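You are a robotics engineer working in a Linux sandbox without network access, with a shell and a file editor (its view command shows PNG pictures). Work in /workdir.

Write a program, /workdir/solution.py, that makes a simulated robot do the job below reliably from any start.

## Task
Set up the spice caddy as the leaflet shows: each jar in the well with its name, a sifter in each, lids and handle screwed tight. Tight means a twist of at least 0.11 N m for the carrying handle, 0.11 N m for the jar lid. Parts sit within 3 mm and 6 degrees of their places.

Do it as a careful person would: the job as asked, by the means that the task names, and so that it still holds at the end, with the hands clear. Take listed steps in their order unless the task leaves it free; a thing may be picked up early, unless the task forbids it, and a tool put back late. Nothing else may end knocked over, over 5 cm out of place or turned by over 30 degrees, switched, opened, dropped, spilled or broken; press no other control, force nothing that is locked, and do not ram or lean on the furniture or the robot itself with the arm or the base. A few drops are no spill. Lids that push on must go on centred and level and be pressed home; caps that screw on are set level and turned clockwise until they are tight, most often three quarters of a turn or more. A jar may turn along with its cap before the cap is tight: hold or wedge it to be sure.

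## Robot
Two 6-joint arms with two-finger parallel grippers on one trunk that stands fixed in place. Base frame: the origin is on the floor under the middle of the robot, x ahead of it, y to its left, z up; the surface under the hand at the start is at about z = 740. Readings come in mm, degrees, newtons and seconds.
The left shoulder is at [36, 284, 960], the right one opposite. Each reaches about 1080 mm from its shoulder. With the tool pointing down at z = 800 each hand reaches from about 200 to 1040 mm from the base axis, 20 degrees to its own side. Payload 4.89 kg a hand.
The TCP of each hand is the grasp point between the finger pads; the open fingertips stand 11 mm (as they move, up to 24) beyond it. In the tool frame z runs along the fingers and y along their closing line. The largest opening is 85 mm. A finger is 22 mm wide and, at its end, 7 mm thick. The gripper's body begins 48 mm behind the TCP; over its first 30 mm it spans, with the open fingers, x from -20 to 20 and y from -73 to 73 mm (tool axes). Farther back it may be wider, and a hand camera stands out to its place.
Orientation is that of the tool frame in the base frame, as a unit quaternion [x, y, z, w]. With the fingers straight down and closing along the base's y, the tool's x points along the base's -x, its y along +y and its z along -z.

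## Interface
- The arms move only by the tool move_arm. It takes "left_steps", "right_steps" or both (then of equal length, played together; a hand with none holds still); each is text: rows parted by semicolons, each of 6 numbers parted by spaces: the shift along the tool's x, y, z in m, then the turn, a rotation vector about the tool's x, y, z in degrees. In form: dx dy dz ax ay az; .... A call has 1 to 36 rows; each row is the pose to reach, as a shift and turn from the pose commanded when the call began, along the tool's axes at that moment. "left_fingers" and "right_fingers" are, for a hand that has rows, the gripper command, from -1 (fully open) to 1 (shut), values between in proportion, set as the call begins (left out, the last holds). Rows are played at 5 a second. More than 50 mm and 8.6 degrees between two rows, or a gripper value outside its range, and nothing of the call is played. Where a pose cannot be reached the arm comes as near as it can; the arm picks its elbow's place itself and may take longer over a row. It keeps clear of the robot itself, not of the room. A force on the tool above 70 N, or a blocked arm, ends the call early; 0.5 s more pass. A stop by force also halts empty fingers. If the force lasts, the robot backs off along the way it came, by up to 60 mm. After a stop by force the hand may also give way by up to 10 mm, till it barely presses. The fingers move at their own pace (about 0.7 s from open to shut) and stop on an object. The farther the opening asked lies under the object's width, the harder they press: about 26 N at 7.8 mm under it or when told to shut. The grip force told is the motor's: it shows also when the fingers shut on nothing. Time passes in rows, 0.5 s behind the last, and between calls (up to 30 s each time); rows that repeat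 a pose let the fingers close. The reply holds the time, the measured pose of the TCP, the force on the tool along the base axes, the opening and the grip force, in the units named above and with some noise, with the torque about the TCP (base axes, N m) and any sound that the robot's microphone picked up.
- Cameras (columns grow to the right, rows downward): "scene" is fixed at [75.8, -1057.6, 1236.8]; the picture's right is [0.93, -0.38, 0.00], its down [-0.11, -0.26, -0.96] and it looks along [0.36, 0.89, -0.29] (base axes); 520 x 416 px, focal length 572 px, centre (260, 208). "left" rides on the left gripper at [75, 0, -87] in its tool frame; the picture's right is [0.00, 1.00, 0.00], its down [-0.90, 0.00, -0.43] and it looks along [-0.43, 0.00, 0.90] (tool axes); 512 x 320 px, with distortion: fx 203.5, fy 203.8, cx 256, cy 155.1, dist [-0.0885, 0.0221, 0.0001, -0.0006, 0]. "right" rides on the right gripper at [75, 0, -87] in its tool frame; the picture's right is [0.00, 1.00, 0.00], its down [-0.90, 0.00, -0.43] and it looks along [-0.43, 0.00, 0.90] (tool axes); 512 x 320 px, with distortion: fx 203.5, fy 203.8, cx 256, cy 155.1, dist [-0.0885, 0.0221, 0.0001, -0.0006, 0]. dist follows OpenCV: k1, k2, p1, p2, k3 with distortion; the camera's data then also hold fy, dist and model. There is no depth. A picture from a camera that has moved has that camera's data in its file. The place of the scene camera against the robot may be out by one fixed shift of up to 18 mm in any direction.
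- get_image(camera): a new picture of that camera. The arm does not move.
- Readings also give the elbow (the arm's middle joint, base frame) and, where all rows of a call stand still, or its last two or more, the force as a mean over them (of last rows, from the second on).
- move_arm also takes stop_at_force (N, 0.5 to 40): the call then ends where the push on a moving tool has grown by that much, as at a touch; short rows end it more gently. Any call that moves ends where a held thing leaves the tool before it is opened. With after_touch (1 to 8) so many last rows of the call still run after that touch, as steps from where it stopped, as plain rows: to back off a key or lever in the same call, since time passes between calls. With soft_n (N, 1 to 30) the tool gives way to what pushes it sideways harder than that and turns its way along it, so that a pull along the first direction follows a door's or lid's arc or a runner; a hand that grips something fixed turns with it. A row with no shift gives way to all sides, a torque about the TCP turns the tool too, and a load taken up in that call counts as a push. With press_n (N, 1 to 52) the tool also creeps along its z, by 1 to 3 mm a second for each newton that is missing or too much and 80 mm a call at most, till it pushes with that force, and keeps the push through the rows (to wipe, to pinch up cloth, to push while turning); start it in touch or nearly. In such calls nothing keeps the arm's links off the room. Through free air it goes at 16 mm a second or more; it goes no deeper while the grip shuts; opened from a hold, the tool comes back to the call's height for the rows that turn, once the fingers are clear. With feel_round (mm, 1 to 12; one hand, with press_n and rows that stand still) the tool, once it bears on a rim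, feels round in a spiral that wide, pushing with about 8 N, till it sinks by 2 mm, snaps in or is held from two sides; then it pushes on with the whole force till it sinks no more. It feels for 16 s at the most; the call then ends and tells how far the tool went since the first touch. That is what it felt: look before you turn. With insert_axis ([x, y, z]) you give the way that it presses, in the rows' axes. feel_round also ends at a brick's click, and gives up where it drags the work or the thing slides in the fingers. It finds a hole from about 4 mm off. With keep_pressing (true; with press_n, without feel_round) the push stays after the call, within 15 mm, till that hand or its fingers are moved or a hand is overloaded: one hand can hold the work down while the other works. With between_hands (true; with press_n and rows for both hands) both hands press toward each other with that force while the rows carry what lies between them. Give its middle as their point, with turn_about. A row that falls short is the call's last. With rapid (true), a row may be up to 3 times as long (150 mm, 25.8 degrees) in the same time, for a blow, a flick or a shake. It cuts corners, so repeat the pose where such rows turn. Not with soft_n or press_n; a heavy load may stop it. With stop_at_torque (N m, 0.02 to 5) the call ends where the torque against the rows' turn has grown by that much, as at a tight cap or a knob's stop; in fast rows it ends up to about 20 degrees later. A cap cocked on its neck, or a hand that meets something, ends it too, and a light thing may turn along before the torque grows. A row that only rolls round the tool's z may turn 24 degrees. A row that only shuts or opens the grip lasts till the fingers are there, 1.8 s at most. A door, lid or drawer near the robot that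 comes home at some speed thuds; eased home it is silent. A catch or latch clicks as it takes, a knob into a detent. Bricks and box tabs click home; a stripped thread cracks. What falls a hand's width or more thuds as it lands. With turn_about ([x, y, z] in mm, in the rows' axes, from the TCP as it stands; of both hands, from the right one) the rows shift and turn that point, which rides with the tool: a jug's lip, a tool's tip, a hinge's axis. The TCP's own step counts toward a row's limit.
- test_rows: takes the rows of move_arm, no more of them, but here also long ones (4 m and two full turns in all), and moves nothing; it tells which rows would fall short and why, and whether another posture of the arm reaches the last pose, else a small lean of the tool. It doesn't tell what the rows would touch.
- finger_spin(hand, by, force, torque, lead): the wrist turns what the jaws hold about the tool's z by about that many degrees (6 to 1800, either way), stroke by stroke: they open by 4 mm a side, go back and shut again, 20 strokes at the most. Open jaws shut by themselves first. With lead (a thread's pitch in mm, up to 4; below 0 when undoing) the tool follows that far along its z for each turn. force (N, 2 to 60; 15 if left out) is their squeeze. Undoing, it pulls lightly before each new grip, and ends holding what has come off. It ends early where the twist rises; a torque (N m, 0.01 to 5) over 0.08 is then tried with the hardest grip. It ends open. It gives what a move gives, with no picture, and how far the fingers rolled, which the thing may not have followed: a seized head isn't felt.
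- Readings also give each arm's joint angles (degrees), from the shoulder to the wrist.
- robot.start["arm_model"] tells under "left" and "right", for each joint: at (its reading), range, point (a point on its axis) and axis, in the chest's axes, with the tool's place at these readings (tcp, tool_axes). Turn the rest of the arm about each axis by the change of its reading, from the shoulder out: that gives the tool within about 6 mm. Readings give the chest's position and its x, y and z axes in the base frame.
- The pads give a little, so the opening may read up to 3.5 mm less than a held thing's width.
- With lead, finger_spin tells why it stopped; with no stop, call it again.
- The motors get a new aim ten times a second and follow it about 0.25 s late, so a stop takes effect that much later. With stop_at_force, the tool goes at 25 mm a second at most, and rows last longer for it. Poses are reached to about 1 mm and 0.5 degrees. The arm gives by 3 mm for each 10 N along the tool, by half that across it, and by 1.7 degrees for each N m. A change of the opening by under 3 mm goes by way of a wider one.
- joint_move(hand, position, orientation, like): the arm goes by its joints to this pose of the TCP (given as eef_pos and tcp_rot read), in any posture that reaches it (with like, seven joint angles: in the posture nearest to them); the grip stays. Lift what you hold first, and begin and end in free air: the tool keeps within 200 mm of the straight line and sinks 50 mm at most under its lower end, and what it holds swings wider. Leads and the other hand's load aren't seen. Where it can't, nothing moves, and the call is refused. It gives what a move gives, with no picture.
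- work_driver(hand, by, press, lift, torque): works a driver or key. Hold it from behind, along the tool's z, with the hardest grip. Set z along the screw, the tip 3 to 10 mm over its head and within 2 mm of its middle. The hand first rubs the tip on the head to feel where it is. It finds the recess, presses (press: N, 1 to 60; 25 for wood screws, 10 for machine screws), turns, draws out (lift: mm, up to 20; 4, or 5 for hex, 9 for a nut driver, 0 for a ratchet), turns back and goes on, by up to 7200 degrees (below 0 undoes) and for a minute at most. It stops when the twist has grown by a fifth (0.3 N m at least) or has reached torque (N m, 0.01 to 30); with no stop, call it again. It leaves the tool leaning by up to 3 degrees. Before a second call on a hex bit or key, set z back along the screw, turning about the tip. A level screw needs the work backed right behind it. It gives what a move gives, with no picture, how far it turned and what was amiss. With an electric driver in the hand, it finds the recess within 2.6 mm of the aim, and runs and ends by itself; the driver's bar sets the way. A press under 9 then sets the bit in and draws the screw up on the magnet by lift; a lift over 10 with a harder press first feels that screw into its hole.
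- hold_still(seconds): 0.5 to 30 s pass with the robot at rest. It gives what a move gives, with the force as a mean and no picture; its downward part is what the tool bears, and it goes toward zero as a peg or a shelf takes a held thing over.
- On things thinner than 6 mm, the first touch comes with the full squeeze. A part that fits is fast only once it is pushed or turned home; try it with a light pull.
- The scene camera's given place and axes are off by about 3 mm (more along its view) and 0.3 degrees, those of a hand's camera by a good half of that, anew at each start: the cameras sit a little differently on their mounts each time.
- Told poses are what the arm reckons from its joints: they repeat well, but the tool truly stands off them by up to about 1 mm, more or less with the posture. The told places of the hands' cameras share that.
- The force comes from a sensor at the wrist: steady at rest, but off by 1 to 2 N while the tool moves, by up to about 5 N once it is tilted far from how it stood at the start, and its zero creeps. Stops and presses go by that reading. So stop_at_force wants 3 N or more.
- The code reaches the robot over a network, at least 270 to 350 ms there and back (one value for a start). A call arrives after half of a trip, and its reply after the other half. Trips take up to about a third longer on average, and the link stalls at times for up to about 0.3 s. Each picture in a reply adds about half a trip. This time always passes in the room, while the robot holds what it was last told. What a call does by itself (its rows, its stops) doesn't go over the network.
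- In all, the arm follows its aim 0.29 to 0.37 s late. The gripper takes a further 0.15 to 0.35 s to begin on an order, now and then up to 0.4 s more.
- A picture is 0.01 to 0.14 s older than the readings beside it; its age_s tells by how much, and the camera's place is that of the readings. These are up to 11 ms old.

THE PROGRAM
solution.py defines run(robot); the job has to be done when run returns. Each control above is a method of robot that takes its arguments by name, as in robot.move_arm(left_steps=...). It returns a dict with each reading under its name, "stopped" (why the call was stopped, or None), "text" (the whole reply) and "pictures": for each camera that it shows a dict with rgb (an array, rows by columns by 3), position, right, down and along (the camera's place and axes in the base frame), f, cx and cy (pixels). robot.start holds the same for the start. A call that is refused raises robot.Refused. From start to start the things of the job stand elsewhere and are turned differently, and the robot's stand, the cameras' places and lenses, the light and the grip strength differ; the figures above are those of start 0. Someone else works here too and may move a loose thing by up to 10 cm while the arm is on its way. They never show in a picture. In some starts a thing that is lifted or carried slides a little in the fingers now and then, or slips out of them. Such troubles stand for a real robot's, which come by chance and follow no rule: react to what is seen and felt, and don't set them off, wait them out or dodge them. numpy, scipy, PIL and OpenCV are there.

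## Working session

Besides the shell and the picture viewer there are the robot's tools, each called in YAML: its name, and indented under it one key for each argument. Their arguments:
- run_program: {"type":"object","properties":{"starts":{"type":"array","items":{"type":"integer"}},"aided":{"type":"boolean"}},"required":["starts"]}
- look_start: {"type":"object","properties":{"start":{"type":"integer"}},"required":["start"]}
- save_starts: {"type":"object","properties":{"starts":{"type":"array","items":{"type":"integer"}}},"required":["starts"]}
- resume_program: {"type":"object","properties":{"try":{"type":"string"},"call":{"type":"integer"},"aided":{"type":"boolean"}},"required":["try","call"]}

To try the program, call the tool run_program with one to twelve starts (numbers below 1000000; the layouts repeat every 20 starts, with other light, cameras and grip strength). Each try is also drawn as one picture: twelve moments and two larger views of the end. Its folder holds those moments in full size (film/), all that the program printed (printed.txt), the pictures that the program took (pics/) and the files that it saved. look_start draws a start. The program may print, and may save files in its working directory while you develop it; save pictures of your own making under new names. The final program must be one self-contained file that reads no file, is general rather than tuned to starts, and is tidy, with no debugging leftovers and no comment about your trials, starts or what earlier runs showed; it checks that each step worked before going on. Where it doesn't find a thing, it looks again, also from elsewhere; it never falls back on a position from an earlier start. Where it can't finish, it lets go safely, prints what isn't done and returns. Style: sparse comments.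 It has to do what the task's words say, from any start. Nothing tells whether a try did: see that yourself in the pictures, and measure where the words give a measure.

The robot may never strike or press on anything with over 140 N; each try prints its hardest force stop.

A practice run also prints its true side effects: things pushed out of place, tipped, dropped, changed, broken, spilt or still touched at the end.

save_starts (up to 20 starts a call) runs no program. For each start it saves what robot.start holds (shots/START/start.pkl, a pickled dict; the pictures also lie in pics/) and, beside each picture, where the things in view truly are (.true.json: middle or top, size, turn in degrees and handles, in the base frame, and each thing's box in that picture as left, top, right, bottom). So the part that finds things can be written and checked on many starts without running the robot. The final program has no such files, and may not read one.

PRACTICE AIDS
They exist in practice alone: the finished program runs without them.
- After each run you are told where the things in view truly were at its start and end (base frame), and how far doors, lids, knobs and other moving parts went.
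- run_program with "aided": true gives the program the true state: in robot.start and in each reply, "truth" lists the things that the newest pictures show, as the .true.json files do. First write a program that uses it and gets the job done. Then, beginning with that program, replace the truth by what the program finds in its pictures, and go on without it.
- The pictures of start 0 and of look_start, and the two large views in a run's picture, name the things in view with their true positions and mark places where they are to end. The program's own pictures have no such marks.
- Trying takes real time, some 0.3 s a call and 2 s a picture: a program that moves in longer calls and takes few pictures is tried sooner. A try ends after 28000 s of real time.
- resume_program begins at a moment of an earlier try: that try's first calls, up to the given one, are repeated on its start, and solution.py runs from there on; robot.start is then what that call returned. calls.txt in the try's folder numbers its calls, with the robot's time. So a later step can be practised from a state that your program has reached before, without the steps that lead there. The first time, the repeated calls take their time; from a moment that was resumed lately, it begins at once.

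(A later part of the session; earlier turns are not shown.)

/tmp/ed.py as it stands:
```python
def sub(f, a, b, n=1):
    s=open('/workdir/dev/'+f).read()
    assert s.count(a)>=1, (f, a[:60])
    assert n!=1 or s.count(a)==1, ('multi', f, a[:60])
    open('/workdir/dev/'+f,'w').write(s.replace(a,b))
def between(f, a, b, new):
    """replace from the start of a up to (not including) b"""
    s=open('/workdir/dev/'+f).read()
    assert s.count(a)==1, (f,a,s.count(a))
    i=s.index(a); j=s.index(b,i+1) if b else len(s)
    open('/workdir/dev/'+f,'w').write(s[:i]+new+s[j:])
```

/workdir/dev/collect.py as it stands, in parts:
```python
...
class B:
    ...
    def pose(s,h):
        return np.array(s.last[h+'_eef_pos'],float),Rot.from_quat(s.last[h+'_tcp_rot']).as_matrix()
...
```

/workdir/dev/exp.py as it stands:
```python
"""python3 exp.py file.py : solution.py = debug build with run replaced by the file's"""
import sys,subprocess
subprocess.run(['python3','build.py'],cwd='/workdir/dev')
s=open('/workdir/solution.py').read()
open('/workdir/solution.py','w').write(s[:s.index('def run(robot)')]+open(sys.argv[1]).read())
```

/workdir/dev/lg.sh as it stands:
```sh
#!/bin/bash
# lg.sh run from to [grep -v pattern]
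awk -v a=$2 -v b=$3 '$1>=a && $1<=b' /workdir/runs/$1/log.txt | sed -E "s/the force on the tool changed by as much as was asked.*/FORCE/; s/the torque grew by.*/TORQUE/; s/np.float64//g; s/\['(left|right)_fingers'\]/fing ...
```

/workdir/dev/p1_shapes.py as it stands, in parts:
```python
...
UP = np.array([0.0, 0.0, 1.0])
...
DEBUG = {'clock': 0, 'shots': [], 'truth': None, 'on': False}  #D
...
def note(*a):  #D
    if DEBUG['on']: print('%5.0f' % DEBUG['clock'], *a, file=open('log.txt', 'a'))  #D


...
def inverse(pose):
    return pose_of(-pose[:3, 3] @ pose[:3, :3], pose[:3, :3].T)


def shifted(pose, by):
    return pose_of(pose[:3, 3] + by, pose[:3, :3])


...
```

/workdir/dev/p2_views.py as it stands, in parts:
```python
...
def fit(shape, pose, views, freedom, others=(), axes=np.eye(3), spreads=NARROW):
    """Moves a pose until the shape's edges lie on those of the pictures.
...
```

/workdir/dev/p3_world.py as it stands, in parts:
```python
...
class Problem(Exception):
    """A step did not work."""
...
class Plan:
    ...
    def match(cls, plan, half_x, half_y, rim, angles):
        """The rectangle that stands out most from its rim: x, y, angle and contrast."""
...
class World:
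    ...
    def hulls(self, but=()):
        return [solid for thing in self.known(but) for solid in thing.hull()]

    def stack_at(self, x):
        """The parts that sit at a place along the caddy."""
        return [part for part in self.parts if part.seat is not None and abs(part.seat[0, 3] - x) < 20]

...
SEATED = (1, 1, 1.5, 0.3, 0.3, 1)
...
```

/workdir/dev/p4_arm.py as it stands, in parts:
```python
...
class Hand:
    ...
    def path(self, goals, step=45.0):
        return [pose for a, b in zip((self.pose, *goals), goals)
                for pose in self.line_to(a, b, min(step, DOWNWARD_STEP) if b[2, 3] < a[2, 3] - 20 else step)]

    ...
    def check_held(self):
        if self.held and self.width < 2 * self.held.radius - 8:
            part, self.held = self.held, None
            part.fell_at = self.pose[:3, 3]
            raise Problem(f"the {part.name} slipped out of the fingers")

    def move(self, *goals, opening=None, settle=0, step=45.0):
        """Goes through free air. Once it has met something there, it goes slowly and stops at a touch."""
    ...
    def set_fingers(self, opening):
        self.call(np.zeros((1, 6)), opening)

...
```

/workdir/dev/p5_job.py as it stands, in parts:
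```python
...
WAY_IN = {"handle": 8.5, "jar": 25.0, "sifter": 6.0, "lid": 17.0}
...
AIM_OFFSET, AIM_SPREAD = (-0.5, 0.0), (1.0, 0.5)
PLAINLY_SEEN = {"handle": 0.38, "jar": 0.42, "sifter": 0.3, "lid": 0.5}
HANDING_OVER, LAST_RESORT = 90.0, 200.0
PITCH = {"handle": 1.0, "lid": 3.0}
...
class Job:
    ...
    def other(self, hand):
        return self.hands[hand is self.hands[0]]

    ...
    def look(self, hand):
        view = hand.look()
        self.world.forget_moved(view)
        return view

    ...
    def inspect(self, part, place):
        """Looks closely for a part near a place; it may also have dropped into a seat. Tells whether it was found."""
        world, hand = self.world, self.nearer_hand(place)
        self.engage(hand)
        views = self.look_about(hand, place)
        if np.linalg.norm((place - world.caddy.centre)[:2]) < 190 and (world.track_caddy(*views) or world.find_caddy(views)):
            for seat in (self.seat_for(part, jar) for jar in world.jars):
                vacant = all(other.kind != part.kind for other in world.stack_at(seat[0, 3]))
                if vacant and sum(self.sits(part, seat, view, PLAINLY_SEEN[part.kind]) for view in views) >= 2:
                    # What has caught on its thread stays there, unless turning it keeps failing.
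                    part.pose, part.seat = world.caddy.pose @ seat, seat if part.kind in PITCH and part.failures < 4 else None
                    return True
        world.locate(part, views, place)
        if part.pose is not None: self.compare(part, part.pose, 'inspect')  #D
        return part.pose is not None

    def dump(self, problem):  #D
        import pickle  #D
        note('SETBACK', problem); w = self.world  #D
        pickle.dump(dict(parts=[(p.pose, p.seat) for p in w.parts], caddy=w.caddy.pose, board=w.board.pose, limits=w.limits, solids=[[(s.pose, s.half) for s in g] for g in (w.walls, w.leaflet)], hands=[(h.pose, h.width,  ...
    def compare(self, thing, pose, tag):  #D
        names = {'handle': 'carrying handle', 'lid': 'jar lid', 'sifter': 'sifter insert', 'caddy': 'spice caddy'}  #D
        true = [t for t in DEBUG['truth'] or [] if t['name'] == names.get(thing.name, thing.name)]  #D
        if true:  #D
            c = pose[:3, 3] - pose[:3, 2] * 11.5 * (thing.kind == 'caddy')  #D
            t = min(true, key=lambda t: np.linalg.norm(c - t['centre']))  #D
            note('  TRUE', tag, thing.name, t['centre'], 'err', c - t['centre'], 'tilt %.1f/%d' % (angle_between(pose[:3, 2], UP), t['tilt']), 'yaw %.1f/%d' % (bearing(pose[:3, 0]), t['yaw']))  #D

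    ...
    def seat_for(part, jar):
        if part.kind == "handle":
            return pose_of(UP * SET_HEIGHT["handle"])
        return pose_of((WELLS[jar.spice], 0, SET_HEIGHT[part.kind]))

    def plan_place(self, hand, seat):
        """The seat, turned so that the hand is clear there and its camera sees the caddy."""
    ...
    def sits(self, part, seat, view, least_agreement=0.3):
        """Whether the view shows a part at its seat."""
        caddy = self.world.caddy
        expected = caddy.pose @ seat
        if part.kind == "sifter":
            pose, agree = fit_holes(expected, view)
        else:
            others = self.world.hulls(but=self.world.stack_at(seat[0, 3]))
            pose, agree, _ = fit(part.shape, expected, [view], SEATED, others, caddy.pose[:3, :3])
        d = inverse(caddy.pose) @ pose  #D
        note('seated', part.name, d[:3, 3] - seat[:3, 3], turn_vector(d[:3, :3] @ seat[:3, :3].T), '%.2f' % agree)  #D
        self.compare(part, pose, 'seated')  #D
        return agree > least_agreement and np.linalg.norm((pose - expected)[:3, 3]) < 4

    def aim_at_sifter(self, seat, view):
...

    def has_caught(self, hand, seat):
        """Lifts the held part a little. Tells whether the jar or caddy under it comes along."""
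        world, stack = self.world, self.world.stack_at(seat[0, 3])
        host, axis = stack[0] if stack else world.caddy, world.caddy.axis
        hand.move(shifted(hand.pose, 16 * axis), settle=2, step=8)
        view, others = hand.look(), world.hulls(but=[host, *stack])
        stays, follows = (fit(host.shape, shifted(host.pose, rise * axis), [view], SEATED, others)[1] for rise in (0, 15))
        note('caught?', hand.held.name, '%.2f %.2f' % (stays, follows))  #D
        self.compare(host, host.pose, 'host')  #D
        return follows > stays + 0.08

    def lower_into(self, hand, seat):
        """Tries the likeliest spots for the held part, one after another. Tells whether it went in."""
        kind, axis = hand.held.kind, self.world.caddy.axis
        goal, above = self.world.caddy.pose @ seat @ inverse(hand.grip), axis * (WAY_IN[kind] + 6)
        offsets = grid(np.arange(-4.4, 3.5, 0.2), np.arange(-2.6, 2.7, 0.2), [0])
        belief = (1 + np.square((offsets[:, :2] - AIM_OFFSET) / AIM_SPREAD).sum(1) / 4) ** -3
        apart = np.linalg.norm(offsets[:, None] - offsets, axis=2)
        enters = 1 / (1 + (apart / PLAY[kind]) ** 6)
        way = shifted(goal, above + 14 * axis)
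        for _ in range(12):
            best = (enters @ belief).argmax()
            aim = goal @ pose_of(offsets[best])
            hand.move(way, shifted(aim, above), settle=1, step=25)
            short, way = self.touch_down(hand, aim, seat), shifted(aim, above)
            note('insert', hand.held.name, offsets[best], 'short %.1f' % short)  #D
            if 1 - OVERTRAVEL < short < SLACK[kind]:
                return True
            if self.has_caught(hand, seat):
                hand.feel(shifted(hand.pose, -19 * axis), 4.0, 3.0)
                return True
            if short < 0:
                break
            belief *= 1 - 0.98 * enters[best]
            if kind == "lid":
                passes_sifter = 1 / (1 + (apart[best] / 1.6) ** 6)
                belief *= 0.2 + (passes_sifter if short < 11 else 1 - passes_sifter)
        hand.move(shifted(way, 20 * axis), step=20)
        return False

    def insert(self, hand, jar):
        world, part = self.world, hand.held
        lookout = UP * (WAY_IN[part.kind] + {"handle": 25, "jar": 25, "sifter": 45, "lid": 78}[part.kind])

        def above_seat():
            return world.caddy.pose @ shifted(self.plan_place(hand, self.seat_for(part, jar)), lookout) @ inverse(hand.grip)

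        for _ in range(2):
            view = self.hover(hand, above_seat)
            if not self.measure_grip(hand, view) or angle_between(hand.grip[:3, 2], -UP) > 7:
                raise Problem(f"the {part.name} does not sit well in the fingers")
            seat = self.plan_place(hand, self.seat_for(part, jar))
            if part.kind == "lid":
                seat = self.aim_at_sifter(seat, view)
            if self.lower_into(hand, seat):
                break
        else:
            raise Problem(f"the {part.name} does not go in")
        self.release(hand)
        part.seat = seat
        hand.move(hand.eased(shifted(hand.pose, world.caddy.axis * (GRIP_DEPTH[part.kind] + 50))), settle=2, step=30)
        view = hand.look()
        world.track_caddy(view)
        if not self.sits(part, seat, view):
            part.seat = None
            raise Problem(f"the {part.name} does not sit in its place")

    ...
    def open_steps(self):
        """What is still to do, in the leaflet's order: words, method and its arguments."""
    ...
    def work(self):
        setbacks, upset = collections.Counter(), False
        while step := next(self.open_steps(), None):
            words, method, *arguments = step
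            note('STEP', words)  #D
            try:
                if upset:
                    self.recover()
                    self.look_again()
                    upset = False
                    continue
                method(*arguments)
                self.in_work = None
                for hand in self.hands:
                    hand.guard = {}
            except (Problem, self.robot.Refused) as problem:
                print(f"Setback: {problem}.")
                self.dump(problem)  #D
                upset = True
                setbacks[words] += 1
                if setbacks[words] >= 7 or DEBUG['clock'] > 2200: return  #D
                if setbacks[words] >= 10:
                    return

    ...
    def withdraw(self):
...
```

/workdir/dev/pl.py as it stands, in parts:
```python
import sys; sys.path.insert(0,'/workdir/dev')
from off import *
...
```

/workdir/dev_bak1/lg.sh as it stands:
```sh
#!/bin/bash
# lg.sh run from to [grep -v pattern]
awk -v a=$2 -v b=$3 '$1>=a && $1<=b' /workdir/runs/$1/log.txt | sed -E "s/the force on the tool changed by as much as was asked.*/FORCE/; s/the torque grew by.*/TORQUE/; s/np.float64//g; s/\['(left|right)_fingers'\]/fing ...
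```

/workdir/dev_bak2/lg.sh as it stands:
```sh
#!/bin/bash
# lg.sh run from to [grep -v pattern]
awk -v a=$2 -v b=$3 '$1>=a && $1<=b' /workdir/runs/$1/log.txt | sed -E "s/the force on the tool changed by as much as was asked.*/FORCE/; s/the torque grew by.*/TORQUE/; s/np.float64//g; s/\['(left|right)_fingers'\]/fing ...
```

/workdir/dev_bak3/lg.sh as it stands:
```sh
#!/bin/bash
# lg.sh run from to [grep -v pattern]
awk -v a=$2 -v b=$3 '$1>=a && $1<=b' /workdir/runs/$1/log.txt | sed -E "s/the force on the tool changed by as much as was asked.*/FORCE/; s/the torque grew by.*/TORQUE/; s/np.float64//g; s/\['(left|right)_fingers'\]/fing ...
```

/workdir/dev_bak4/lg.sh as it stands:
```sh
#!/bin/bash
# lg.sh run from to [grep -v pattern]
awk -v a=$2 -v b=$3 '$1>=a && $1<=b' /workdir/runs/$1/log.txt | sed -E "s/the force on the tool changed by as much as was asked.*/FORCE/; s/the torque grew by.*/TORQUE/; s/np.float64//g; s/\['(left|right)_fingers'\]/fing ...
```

```bash
cd /workdir; cat > /tmp/sv.py <<'E'
import glob,re,numpy as np
for r in sorted(glob.glob('runs/025_*')):
    print('==',r)
    grp=[];last=None
    def flush():
        if len(grp)>=3:
            out=[]
            for i in range(0,len(grp),3):
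                g=grp[i:i+3]
                if sorted(x[2] for x in g)[-2 if len(g)>1 else 0]>0.08: out.append(' '.join('%.2f(%.1f,%.1f)'%(x[2],x[3][0],x[3][1]) for x in g))
            print('  ',grp[0][0],grp[0][1],len(grp)//3,' | '.join(out))
        grp.clear()
    for l in open(r+'/log.txt'):
        m=re.match(r'\s*([\d.]+)\s+seated (\w+( jar)?) \[(.*?)\] \[.*?\] (\S+)',l)
        if m: grp.append((m[1],m[2],float(m[5]),[float(v) for v in m[4].split()]))
        elif 'TRUE' not in l: flush()
E
python3 /tmp/sv.py
```

```text
== runs/025_start1
   385 garlic jar 4 0.25(-0.2,-0.7) 0.13(0.1,0.9) 0.07(-0.1,0.2) | 0.23(0.1,-1.0) 0.22(-0.1,1.7) 0.38(-0.0,1.6) | 0.07(0.0,-0.4) 0.31(0.5,1.6) 0.10(-0.0,1.1) | 0.17(0.1,-0.8) 0.20(-0.0,1.7) 0.23(0.0,1.5)
   631 sifter 4 
   757 sifter 2 0.22(-0.2,0.0) 0.34(-0.2,0.5) 0.33(-0.7,0.5)
   785 sifter 2 0.24(-0.5,0.0) 0.32(-0.2,0.2) 0.36(-0.5,0.8)
   813 sifter 2 0.22(-0.2,-0.2) 0.32(-0.5,0.2) 0.34(-0.7,0.5)
   842 sifter 4 0.23(-0.5,0.2) 0.29(-0.2,0.0) 0.34(-0.2,0.5)
   1042 sifter 4 0.51(-0.5,1.0) 0.01(-5.0,-5.0) 0.11(-5.0,-5.0)
== runs/025_start10
   395 garlic jar 4 0.31(0.1,-1.9) 0.08(-0.0,0.8) 0.27(0.1,1.8) | 0.23(0.6,-0.1) 0.22(-0.2,1.6) 0.19(0.1,1.9) | 0.08(-0.2,-0.4) 0.30(0.6,1.8) 0.16(0.2,1.7) | 0.13(0.4,-0.8) 0.20(0.0,1.8) 0.05(-0.1,0.5)
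   829 sifter 4 0.27(0.3,0.5) 0.42(-0.5,0.8) 0.28(-0.2,1.3)
   1025 sifter 4 
   1221 sifter 4 0.06(1.8,0.5) 0.15(1.5,0.8) 0.14(1.8,1.2)
   1401 sifter 4 0.07(0.5,1.0) 0.16(0.3,1.0) 0.11(0.3,1.3)
   1586 sifter 4 
== runs/025_start13
   282 garlic jar 4 0.14(-0.2,0.8) 0.22(-0.8,-0.3) 0.08(-0.1,0.5) | 0.16(-1.0,-0.9) 0.18(0.5,-0.1) 0.13(-1.0,1.5) | 0.14(0.9,-1.0) 0.10(-0.4,0.5) 0.25(0.8,2.2)
   533 sifter 4 
   727 sifter 4 0.17(-1.2,0.0) 0.24(-1.5,-0.5) 0.22(-1.2,-0.3)
   974 sifter 4 0.08(0.5,0.0) 0.12(0.0,-0.3) 0.13(0.0,0.0)
== runs/025_start16
   150 handle 4 
   420 garlic jar 4 0.10(-0.7,-0.2) 0.14(-0.7,-0.3) 0.11(-1.2,-1.2) | 0.09(1.2,-0.7) 0.12(0.7,-0.1) 0.16(0.9,-1.1) | 0.11(-0.2,-0.0) 0.05(0.1,-0.5) 0.16(-0.6,-0.7) | 0.13(0.1,0.1) 0.08(-0.1,-0.0) 0.13(0.5,-0.5)
   748 sifter 4 0.16(-0.3,-0.2) 0.18(-0.8,0.3) 0.11(-0.8,0.5)
   791 sifter 4 0.19(-0.8,0.3) 0.22(-0.8,0.0) 0.29(-1.3,-0.2)
   1081 sifter 4 0.15(-1.0,0.7) 0.15(-0.5,1.2) 0.19(-0.5,0.8)
   1138 sifter 4 0.18(0.5,0.2) 0.15(-0.5,1.0) 0.04(-0.8,1.5)
   1417 sifter 2 0.36(0.5,0.8) 0.51(0.2,0.8) 0.43(0.5,0.5)
== runs/025_start18
   516 garlic jar 4 0.10(-0.3,0.6) 0.08(-0.0,0.1) 0.15(0.1,-0.5) | 0.19(0.1,0.6) 0.18(-1.3,-0.4) 0.15(1.3,-0.4)
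   848 sifter 2 0.22(1.0,-0.2) 0.36(1.0,-0.5) 0.36(1.0,-0.2)
   876 sifter 2 0.21(1.3,-0.8) 0.35(1.0,-0.5) 0.38(0.8,-0.5)
   905 sifter 2 0.22(1.3,-0.2) 0.34(1.0,-0.2) 0.34(0.5,-0.2)
   934 sifter 2 0.22(1.3,-0.2) 0.34(1.0,-0.2) 0.34(1.0,-0.5)
   964 sifter 2 0.23(1.3,-0.5) 0.36(1.0,-0.5) 0.35(0.8,-0.3)
   994 sifter 2 0.22(1.3,-0.5) 0.36(1.0,-0.3) 0.37(0.8,-0.3)
   1023 sifter 2 0.25(1.0,-0.5) 0.35(1.3,-0.2) 0.34(0.8,-0.2)
   1032 sifter 2 0.23(1.3,-0.5) 0.34(1.3,0.0) 0.37(1.3,-0.3)
   1062 sifter 2 0.22(1.0,-0.5) 0.35(1.3,-0.2) 0.36(0.8,-0.2)
   1091 sifter 2 0.23(1.0,-0.5) 0.37(1.0,-0.2) 0.36(1.0,-0.5)
   1121 sifter 2 0.22(1.3,-0.5) 0.35(1.0,-0.2) 0.35(0.8,-0.2)
   1151 sifter 2 0.21(1.0,-0.3) 0.36(1.3,-0.5) 0.36(0.8,-0.5)
   1180 sifter 2 0.24(1.0,-0.5) 0.37(1.3,-0.5) 0.34(1.0,-0.2)
   1210 sifter 2 0.23(1.3,-0.5) 0.34(1.0,-0.2) 0.34(1.0,-0.5)
   1405 sifter 4 0.06(1.3,-0.3) 0.12(1.0,-0.0) 0.13(1.3,0.2)
== runs/025_start2
   144 handle 1 0.49(0.1,0.6) 0.00(0.0,0.0) 0.48(0.1,0.3)
   372 garlic jar 4 0.10(0.4,-0.9) 0.23(-1.2,-1.6) 0.07(-0.2,0.4) | 0.14(-0.4,-0.9) 0.20(-0.1,-1.7) 0.14(-1.4,1.0) | 0.16(-0.2,-1.2) 0.00(-0.0,0.0) 0.27(0.2,0.0)
   694 sifter 2 0.21(-0.7,-0.2) 0.31(-0.5,-1.0) 0.31(-0.5,-0.3)
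   707 sifter 4 0.23(-0.5,-0.2) 0.30(-0.5,-1.0) 0.32(-1.0,-0.5)
   890 sifter 2 0.42(-0.7,0.5) 0.55(-1.2,-0.0) 0.54(-1.2,0.2)
   1082 sifter 2 0.10(-5.0,-3.3) 0.00(-3.5,-5.0) 0.10(-5.0,-4.8) | 0.42(-0.2,0.2) 0.55(-0.2,-0.0) 0.60(-0.5,0.2)
== runs/025_start5
   176 handle 4 
   440 garlic jar 4 0.33(-0.0,-0.4) 0.05(0.0,0.1) 0.47(0.0,1.7) | 0.22(-0.8,-0.1) 0.03(-0.0,0.2) 0.71(-0.1,1.8) | 0.26(-0.1,-0.1) 0.10(-0.0,0.0) 0.47(-0.0,1.7)
   794 sifter 4 0.13(-0.2,-0.5) 0.23(-0.2,0.2) 0.23(-0.2,-0.5)
   978 sifter 4 
   1171 sifter 4 
   1358 sifter 4 
   1547 sifter 4 
== runs/025_start7
   78 handle 4 
   409 garlic jar 4 0.15(-0.6,-0.1) 0.07(-0.2,0.3) 0.10(-1.0,-0.5) | 0.16(0.6,-0.2) 0.16(-0.6,0.3) 0.14(0.9,-0.9) | 0.07(-0.0,-0.5) 0.13(1.0,-0.0) 0.12(-0.1,-1.3)
   949 sifter 4 0.16(-0.0,0.5) 0.21(1.2,1.2) 0.23(0.5,-0.5)
   1010 sifter 4 
   1315 lid 4 0.27(-0.1,0.9) 0.27(0.8,0.9) 0.35(-0.9,-1.6) | 0.42(0.4,-0.0) 0.37(-0.2,0.3) 0.45(-0.2,-0.2) | 0.27(0.6,-0.2) 0.29(0.3,0.0) 0.28(0.1,0.1)
   1369 lid 2 0.25(-0.4,0.8) 0.26(0.7,1.0) 0.30(-0.3,-1.4) | 0.67(0.8,-0.3) 0.69(1.0,-0.2) 0.62(0.8,-0.6)
```

```bash
cd /workdir; dev/lg.sh 025_start7 1290 1372 "fing|stop_at| force |pic " 170 | head -90
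```

```text
 1294 track_caddy [0.0 -0.2 -0.4] [-0.1 -0.4 -0.6] 0.52 425
 1294 rocked 2.9 0.6
 1294 insert lid [-3.4 0.0 0.0] short 2.9
 1299 track_caddy [-0.2 -0.2 -0.2] [-0.0 -0.0 -0.5] 0.54 697
 1299 seated lid [-0.5 0.2 -1.9] [-0.0 -0.0 -0.0] 0.73
 1299 TRUE seated lid [486.0, 22.0, 858.0] err [0.0 -0.1 -0.6] tilt 2.9/3 yaw 34.4/-139
 1299 INJECT blind
 1299 SETBACK the lid does not sit in its place
 1299 STEP set a lid on the garlic jar
 1315 track_caddy [0.2 -0.5 -1.1] [0.0 -0.0 0.1] 0.54 2688
 1315 seated lid [-0.1 0.9 0.4] [0.0 0.0 -0.0] 0.27
 1315 TRUE seated lid [486.0, 22.0, 858.0] err [-58.3 -42.9 -2.1] tilt 2.9/3 yaw -145.6/-139
 1315 seated lid [0.8 0.9 0.8] [0.0 -0.0 -0.0] 0.27
 1315 TRUE seated lid [486.0, 22.0, 858.0] err [-59.2 -43.4 -1.7] tilt 2.9/3 yaw -145.6/-139
 1315 seated lid [-0.9 -1.6 0.1] [0.0 -0.0 0.0] 0.35
 1315 TRUE seated lid [486.0, 22.0, 858.0] err [-59.1 -40.4 -2.5] tilt 2.9/3 yaw -145.6/-139
 1315 seated lid [0.0 0.0 0.0] [0.0 0.0 0.0] 0.00
 1315 TRUE seated lid [486.0, 22.0, 858.0] err [2.0 -0.4 0.2] tilt 2.9/3 yaw -145.6/-139
 1315 seated lid [0.0 0.0 0.0] [0.0 0.0 0.0] 0.00
 1315 TRUE seated lid [486.0, 22.0, 858.0] err [2.0 -0.4 0.2] tilt 2.9/3 yaw -145.6/-139
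 1315 seated lid [0.0 0.0 0.0] [0.0 0.0 0.0] 0.00
 1315 TRUE seated lid [486.0, 22.0, 858.0] err [2.0 -0.4 0.2] tilt 2.9/3 yaw -145.6/-139
 1315 seated lid [0.4 -0.0 -0.7] [-0.0 0.0 0.0] 0.42
 1315 TRUE seated lid [486.0, 22.0, 858.0] err [87.4 58.1 3.4] tilt 2.9/3 yaw -145.6/-139
 1315 seated lid [-0.2 0.3 0.2] [0.0 0.0 -0.0] 0.37
 1315 TRUE seated lid [486.0, 22.0, 858.0] err [88.0 58.2 4.4] tilt 2.9/3 yaw -145.6/-139
 1315 seated lid [-0.2 -0.2 0.3] [-0.0 0.0 0.0] 0.45
 1315 TRUE seated lid [486.0, 22.0, 858.0] err [87.7 58.6 4.4] tilt 2.9/3 yaw -145.6/-139
 1315 seated lid [0.6 -0.2 -1.5] [0.0 0.0 -0.0] 0.27
 1315 TRUE seated lid [486.0, 22.0, 858.0] err [148.2 100.0 5.4] tilt 2.9/3 yaw -145.6/-139
 1315 seated lid [0.3 0.0 -0.4] [0.0 0.0 0.0] 0.29
 1315 TRUE seated lid [486.0, 22.0, 858.0] err [148.5 100.0 6.5] tilt 2.9/3 yaw -145.6/-139
 1315 seated lid [0.1 0.1 -0.1] [0.0 0.0 -0.0] 0.28
 1315 TRUE seated lid [486.0, 22.0, 858.0] err [148.7 100.1 6.8] tilt 2.9/3 yaw -145.6/-139
 1315 locate lid 0.36 0.09 [-0.0 0.0 1.0 486.1 21.3 859.2] [0.2 -0.9 -0.3 489.0 20.0 858.1]
 1315 TRUE inspect lid [486.0, 22.0, 858.0] err [0.1 -0.7 1.2] tilt 2.9/3 yaw 34.6/-139
 1315 STEP set a lid on the garlic jar
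 1326 plan_pick lid right -33 70.0 tilt 3
 1332 track lid [-0.4 0.7 -0.0] 0.06
 1332 TRUE pick lid [486.0, 22.0, 858.0] err [-0.3 -0.0 1.2] tilt 2.9/3 yaw 34.3/-139
 1332 side lid 0.99
 1332 SETBACK the lid could not be reached
 1332 STEP set a lid on the garlic jar
 1369 track_caddy [0.3 0.2 -0.4] [0.1 -0.2 0.0] 0.50 3022
 1369 seated lid [-0.4 0.8 0.3] [-0.0 -0.0 -0.0] 0.25
 1369 TRUE seated lid [486.0, 22.0, 858.0] err [-58.1 -42.6 -3.0] tilt 3.1/3 yaw -145.5/-139
 1369 seated lid [0.7 1.0 0.9] [0.0 -0.0 0.0] 0.26
 1369 TRUE seated lid [486.0, 22.0, 858.0] err [-59.0 -43.4 -2.5] tilt 3.1/3 yaw -145.5/-139
 1369 seated lid [-0.3 -1.4 0.2] [0.0 0.0 -0.0] 0.30
 1369 TRUE seated lid [486.0, 22.0, 858.0] err [-59.5 -40.8 -3.2] tilt 3.1/3 yaw -145.5/-139
 1369 seated lid [0.8 -0.3 -0.9] [0.0 0.0 0.0] 0.67
 1369 TRUE seated lid [486.0, 22.0, 858.0] err [1.3 -0.6 -1.3] tilt 3.1/3 yaw -145.5/-139
 1369 seated lid [1.0 -0.2 -0.1] [0.0 0.0 0.0] 0.69
 1369 TRUE seated lid [486.0, 22.0, 858.0] err [1.2 -0.8 -0.5] tilt 3.1/3 yaw -145.5/-139
 1369 seated lid [0.8 -0.6 -0.5] [0.0 0.0 0.0] 0.62
 1369 TRUE seated lid [486.0, 22.0, 858.0] err [1.1 -0.3 -1.0] tilt 3.1/3 yaw -145.5/-139
 1369 STEP set a lid on the pepper jar
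```

```bash
cd /workdir/dev; cat > /tmp/e.py <<'E'
import sys; sys.path.insert(0,"/workdir/dev")
from ed import *
f='p5_job.py'
sub(f,'''            for seat in (self.seat_for(part, jar) for jar in world.jars):
                vacant''','''            for jar in world.jars:
                seat = self.seat_for(part, jar)
                vacant''')
sub(f,'''                    # What has caught on its thread stays there, unless turning it keeps failing.
                    part.pose, part.seat = world.caddy.pose @ seat, seat if part.kind in PITCH and part.failures < 4 else None
''','''                    part.pose, part.seat = world.caddy.pose @ seat, seat if part.spice in (None, jar.spice) else None
''')
sub(f,'"sifter": 0.3, "lid": 0.5}','"sifter": 0.1, "lid": 0.52}')
sub(f,'''            others = self.world.hulls(but=self.world.stack_at(seat[0, 3]))
            pose, agree, _''','''            others = self.world.hulls(but=[part, *self.world.stack_at(seat[0, 3])])
            pose, agree, _''')
sub(f,'''        return agree > least_agreement and np.linalg.norm((pose - expected)[:3, 3]) < 4
''','''        return agree > least_agreement and np.linalg.norm((pose - expected)[:3, 3]) < (4 if agree > 0.3 else 2.5)

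    def check_vacant(self, part, seat, view):
        """A sifter or lid that went astray may have dropped into this very seat."""
        strays = [other for other in self.world.parts
                  if other.name == part.name and other is not part and other.seat is None and other.failures]
        if strays and self.sits(part, seat, view, max(PLAINLY_SEEN[part.kind], 0.25)):
            stray = max(strays, key=lambda other: other.pose is None)
            stray.pose, stray.seat = self.world.caddy.pose @ seat, seat
            raise Problem(f"a {part.name} sits there already")
''')
sub(f,'''            seat = self.plan_place(hand, self.seat_for(part, jar))
            if part.kind == "lid":''','''            seat = self.plan_place(hand, self.seat_for(part, jar))
            self.check_vacant(part, seat, view)
            if part.kind == "lid":''')
E
python3 /tmp/e.py; cat ed.py; cat pl.py; ls /workdir/runs/023_start61 /workdir/runs/023_start61/pics | head -20; grep -n "def fit(" -A45 p2_views.py
```

```text
def sub(f, a, b, n=1):
    s=open('/workdir/dev/'+f).read()
    assert s.count(a)>=1, (f, a[:60])
    assert n!=1 or s.count(a)==1, ('multi', f, a[:60])
    open('/workdir/dev/'+f,'w').write(s.replace(a,b))
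def between(f, a, b, new):
    """replace from the start of a up to (not including) b"""
    s=open('/workdir/dev/'+f).read()
    assert s.count(a)==1, (f,a,s.count(a))
    i=s.index(a); j=s.index(b,i+1) if b else len(s)
    open('/workdir/dev/'+f,'w').write(s[:i]+new+s[j:])
import sys; sys.path.insert(0,'/workdir/dev')
from off import *
import json,glob
def pics(run,hand):
    out={}
    for f in sorted(glob.glob(f'/workdir/runs/{run}/pics/*_{hand}.png')):
        n=int(f.split('/')[-1].split('_')[0])
        if n: out[n]=dict(json.load(open(f[:-3]+'json')),rgb=cv2.imread(f)[...,::-1].copy())
    return out
/workdir/runs/023_start61:
calls.txt
film
film.png
pics
printed.txt
solution.py

/workdir/runs/023_start61/pics:
000_left.json
000_left.png
000_right.json
000_right.png
000_scene.json
000_scene.png
003_left.json
003_left.png
004_right.json
004_right.png
007_left.json
149:def fit(shape, pose, views, freedom, others=(), axes=np.eye(3), spreads=NARROW):
150-    """Moves a pose until the shape's edges lie on those of the pictures.
151-
152-    freedom holds the expected errors of the pose along and about the given axes.
153-    Returns the pose, the share of edges that agree and the number of edges in sight.
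154-    """
155-    stiffness = np.diag(1 / np.square(freedom))
156-    moved, agree = np.zeros(6), np.zeros(0)
157-    for number, spread in enumerate(spreads):
158-        if number % 4 == 0:
159-            seen = [(view, visible_edges(shape, pose, view, others)) for view in views]
160-            seen = [(view, edges) for view, edges in seen if len(edges) > 3]
161-        if not seen:
162-            return pose, 0.0, 0
163-        rows = []
164-        for view, edges in seen:
165-            gap, weight, normal = match_edges(view, pose, edges, spread)
166-            points = apply(pose, edges[:, :3])
167-            slope = ((view.project(points[:, None] + 0.1 * np.eye(3)) - view.project(points)[:, None])
168-                     * normal[:, None]).sum(2) / 0.1
169-            across = np.linalg.norm(np.cross(unit(points - view.eye), edges[:, 3:6] @ pose[:3, :3].T), axis=1)
170-            lever = np.radians(np.cross(points - pose[:3, 3], slope))
171-            rows.append(np.column_stack([slope @ axes, lever @ axes, gap, weight * across, across]))
172-        rows = np.vstack(rows)
173-        slope, gap, weight, step = rows[:, :6], rows[:, 6], rows[:, 7], np.zeros(6)
174-        for _ in range(4):
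175-            trust = weight / (1 + ((gap - slope @ step) / (0.7 * spread)) ** 2) ** 2
176-            step = np.linalg.solve(slope.T * trust @ slope + stiffness, slope.T * trust @ gap - stiffness @ moved)
177-        moved += step
178-        pose = pose_of(pose[:3, 3] + axes @ step[:3], turn(axes @ step[3:]) @ pose[:3, :3])
179-        agree = weight * np.exp(-0.5 * ((gap - slope @ step) / 0.8) ** 2)
180-    return pose, agree.sum() / rows[:, 8].sum(), len(agree)
181-
182-
183-def fit_holes(pose, view, reach=5.0):
184-    """Shifts a sifter in its own plane onto the holes in the picture. Returns the pose and how dark they are."""
185-    light = np.log(cv2.GaussianBlur(view.image.mean(2), (0, 0), 1.0) + 6)
186-    dark = cv2.morphologyEx(light, cv2.MORPH_BLACKHAT, np.ones((9, 9))) * view.free()
187-    steps = np.arange(-reach, reach + 0.1, 0.25)
188-    shifts, found = grid(steps, steps, [0]), []
189-    for angle in range(0, 60, 3):
190-        holes = np.array([7 * UP] + [7 * UP + 9.6 * heading(angle + 60 * i) for i in range(6)])
191-        values = sample(dark, view.project(apply(pose, shifts[:, None] + holes)), cv2.BORDER_CONSTANT)
192-        merit = np.sqrt(values).sum(1)
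193-        found.append((merit.max(), shifts[merit.argmax()], holes))
194-    _, shift, holes = max(found, key=first)
```

```bash
cd /workdir/dev; cat > /tmp/e.py <<'E'
import sys; sys.path.insert(0,"/workdir/dev")
from ed import *
f='p5_job.py'
sub(f,'''        strays = [other for other in self.world.parts
                  if other.name == part.name and other is not part and other.seat is None and other.failures]
''','''        twins = [other for other in self.world.parts if other.name == part.name and other is not part]
        strays = [twin for twin in twins if twin.seat is None and (twin.failures or twin.pose is None)]
''')
between(f,'    def has_caught','    def lower_into','''    def has_caught(self, hand, seat):
        """Lifts the held lid a little. Tells whether the jar comes along."""
        world, stack = self.world, self.world.stack_at(seat[0, 3])
        jar, axis = stack[0], world.caddy.axis
        hand.move(shifted(hand.pose, 16 * axis), settle=2, step=8)
        view, others = hand.look(), world.hulls(but=stack)
        stays, follows = (fit(jar.shape, shifted(jar.pose, rise * axis), [view], SEATED, others)[1] for rise in (0, 15))
        note('caught?', hand.held.name, '%.2f %.2f' % (stays, follows))  #D
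        self.compare(jar, jar.pose, 'host')  #D
        return follows > stays + 0.08

''')
sub(f,'            if self.has_caught(hand, seat):','            if kind == "lid" and self.has_caught(hand, seat):')
E
python3 /tmp/e.py
cat > x_r.py <<'E'
def run(robot):
    import pickle
    DEBUG['on']=True
    job=Job(robot);w=job.world;rng=np.random.default_rng(int(abs(robot.start['left_eef_pos'][0])*10)+int(robot.start['pictures']['left']['rgb'].sum()%1000))
    drop={'handle':int(rng.random()<.4),'jar':int(rng.random()<.6),'sifter':2,'lid':2}
    wrong={'handle':[],'jar':[],'sifter':[],'lid':[5]}
    low=job.lower_into
    def lower_into(hand,seat):
        k=hand.held.kind
        if drop[k] and not hand.held.failures:
            drop[k]-=1
            goal=w.caddy.pose@seat@inverse(hand.grip);h=WAY_IN[k]+rng.uniform(5,25)
            off=rng.normal(0,1.2,2)
            hand.move(shifted(goal,w.caddy.axis*h+(*off,0)),settle=2,step=25);note('INJECT drop',k,h,off)
            hand.set_fingers(2*hand.held.radius+12);hand.move(shifted(hand.pose,UP*(45 if k!='handle' else 60)));hand.set_fingers(0);hand.check_held()
        elif wrong[k]:
            d=wrong[k].pop(0);note('INJECT slide',k,d);hand.grip=shifted(hand.grip,-UP*d)
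        return low(hand,seat)
    job.lower_into=lower_into
    try: job.work();job.withdraw()
    finally: pickle.dump(DEBUG['shots'],open('shots.pkl','wb'))
    todo = [step[0] for step in job.open_steps()]
    print(f"Not done: {'; '.join(todo)}." if todo else "The spice caddy is set up.")
E
sed -i "s/DEBUG\['clock'\] > 2200/DEBUG['clock'] > 3000/" p5_job.py; python3 exp.py x_r.py
```

```text
2064 lines
```

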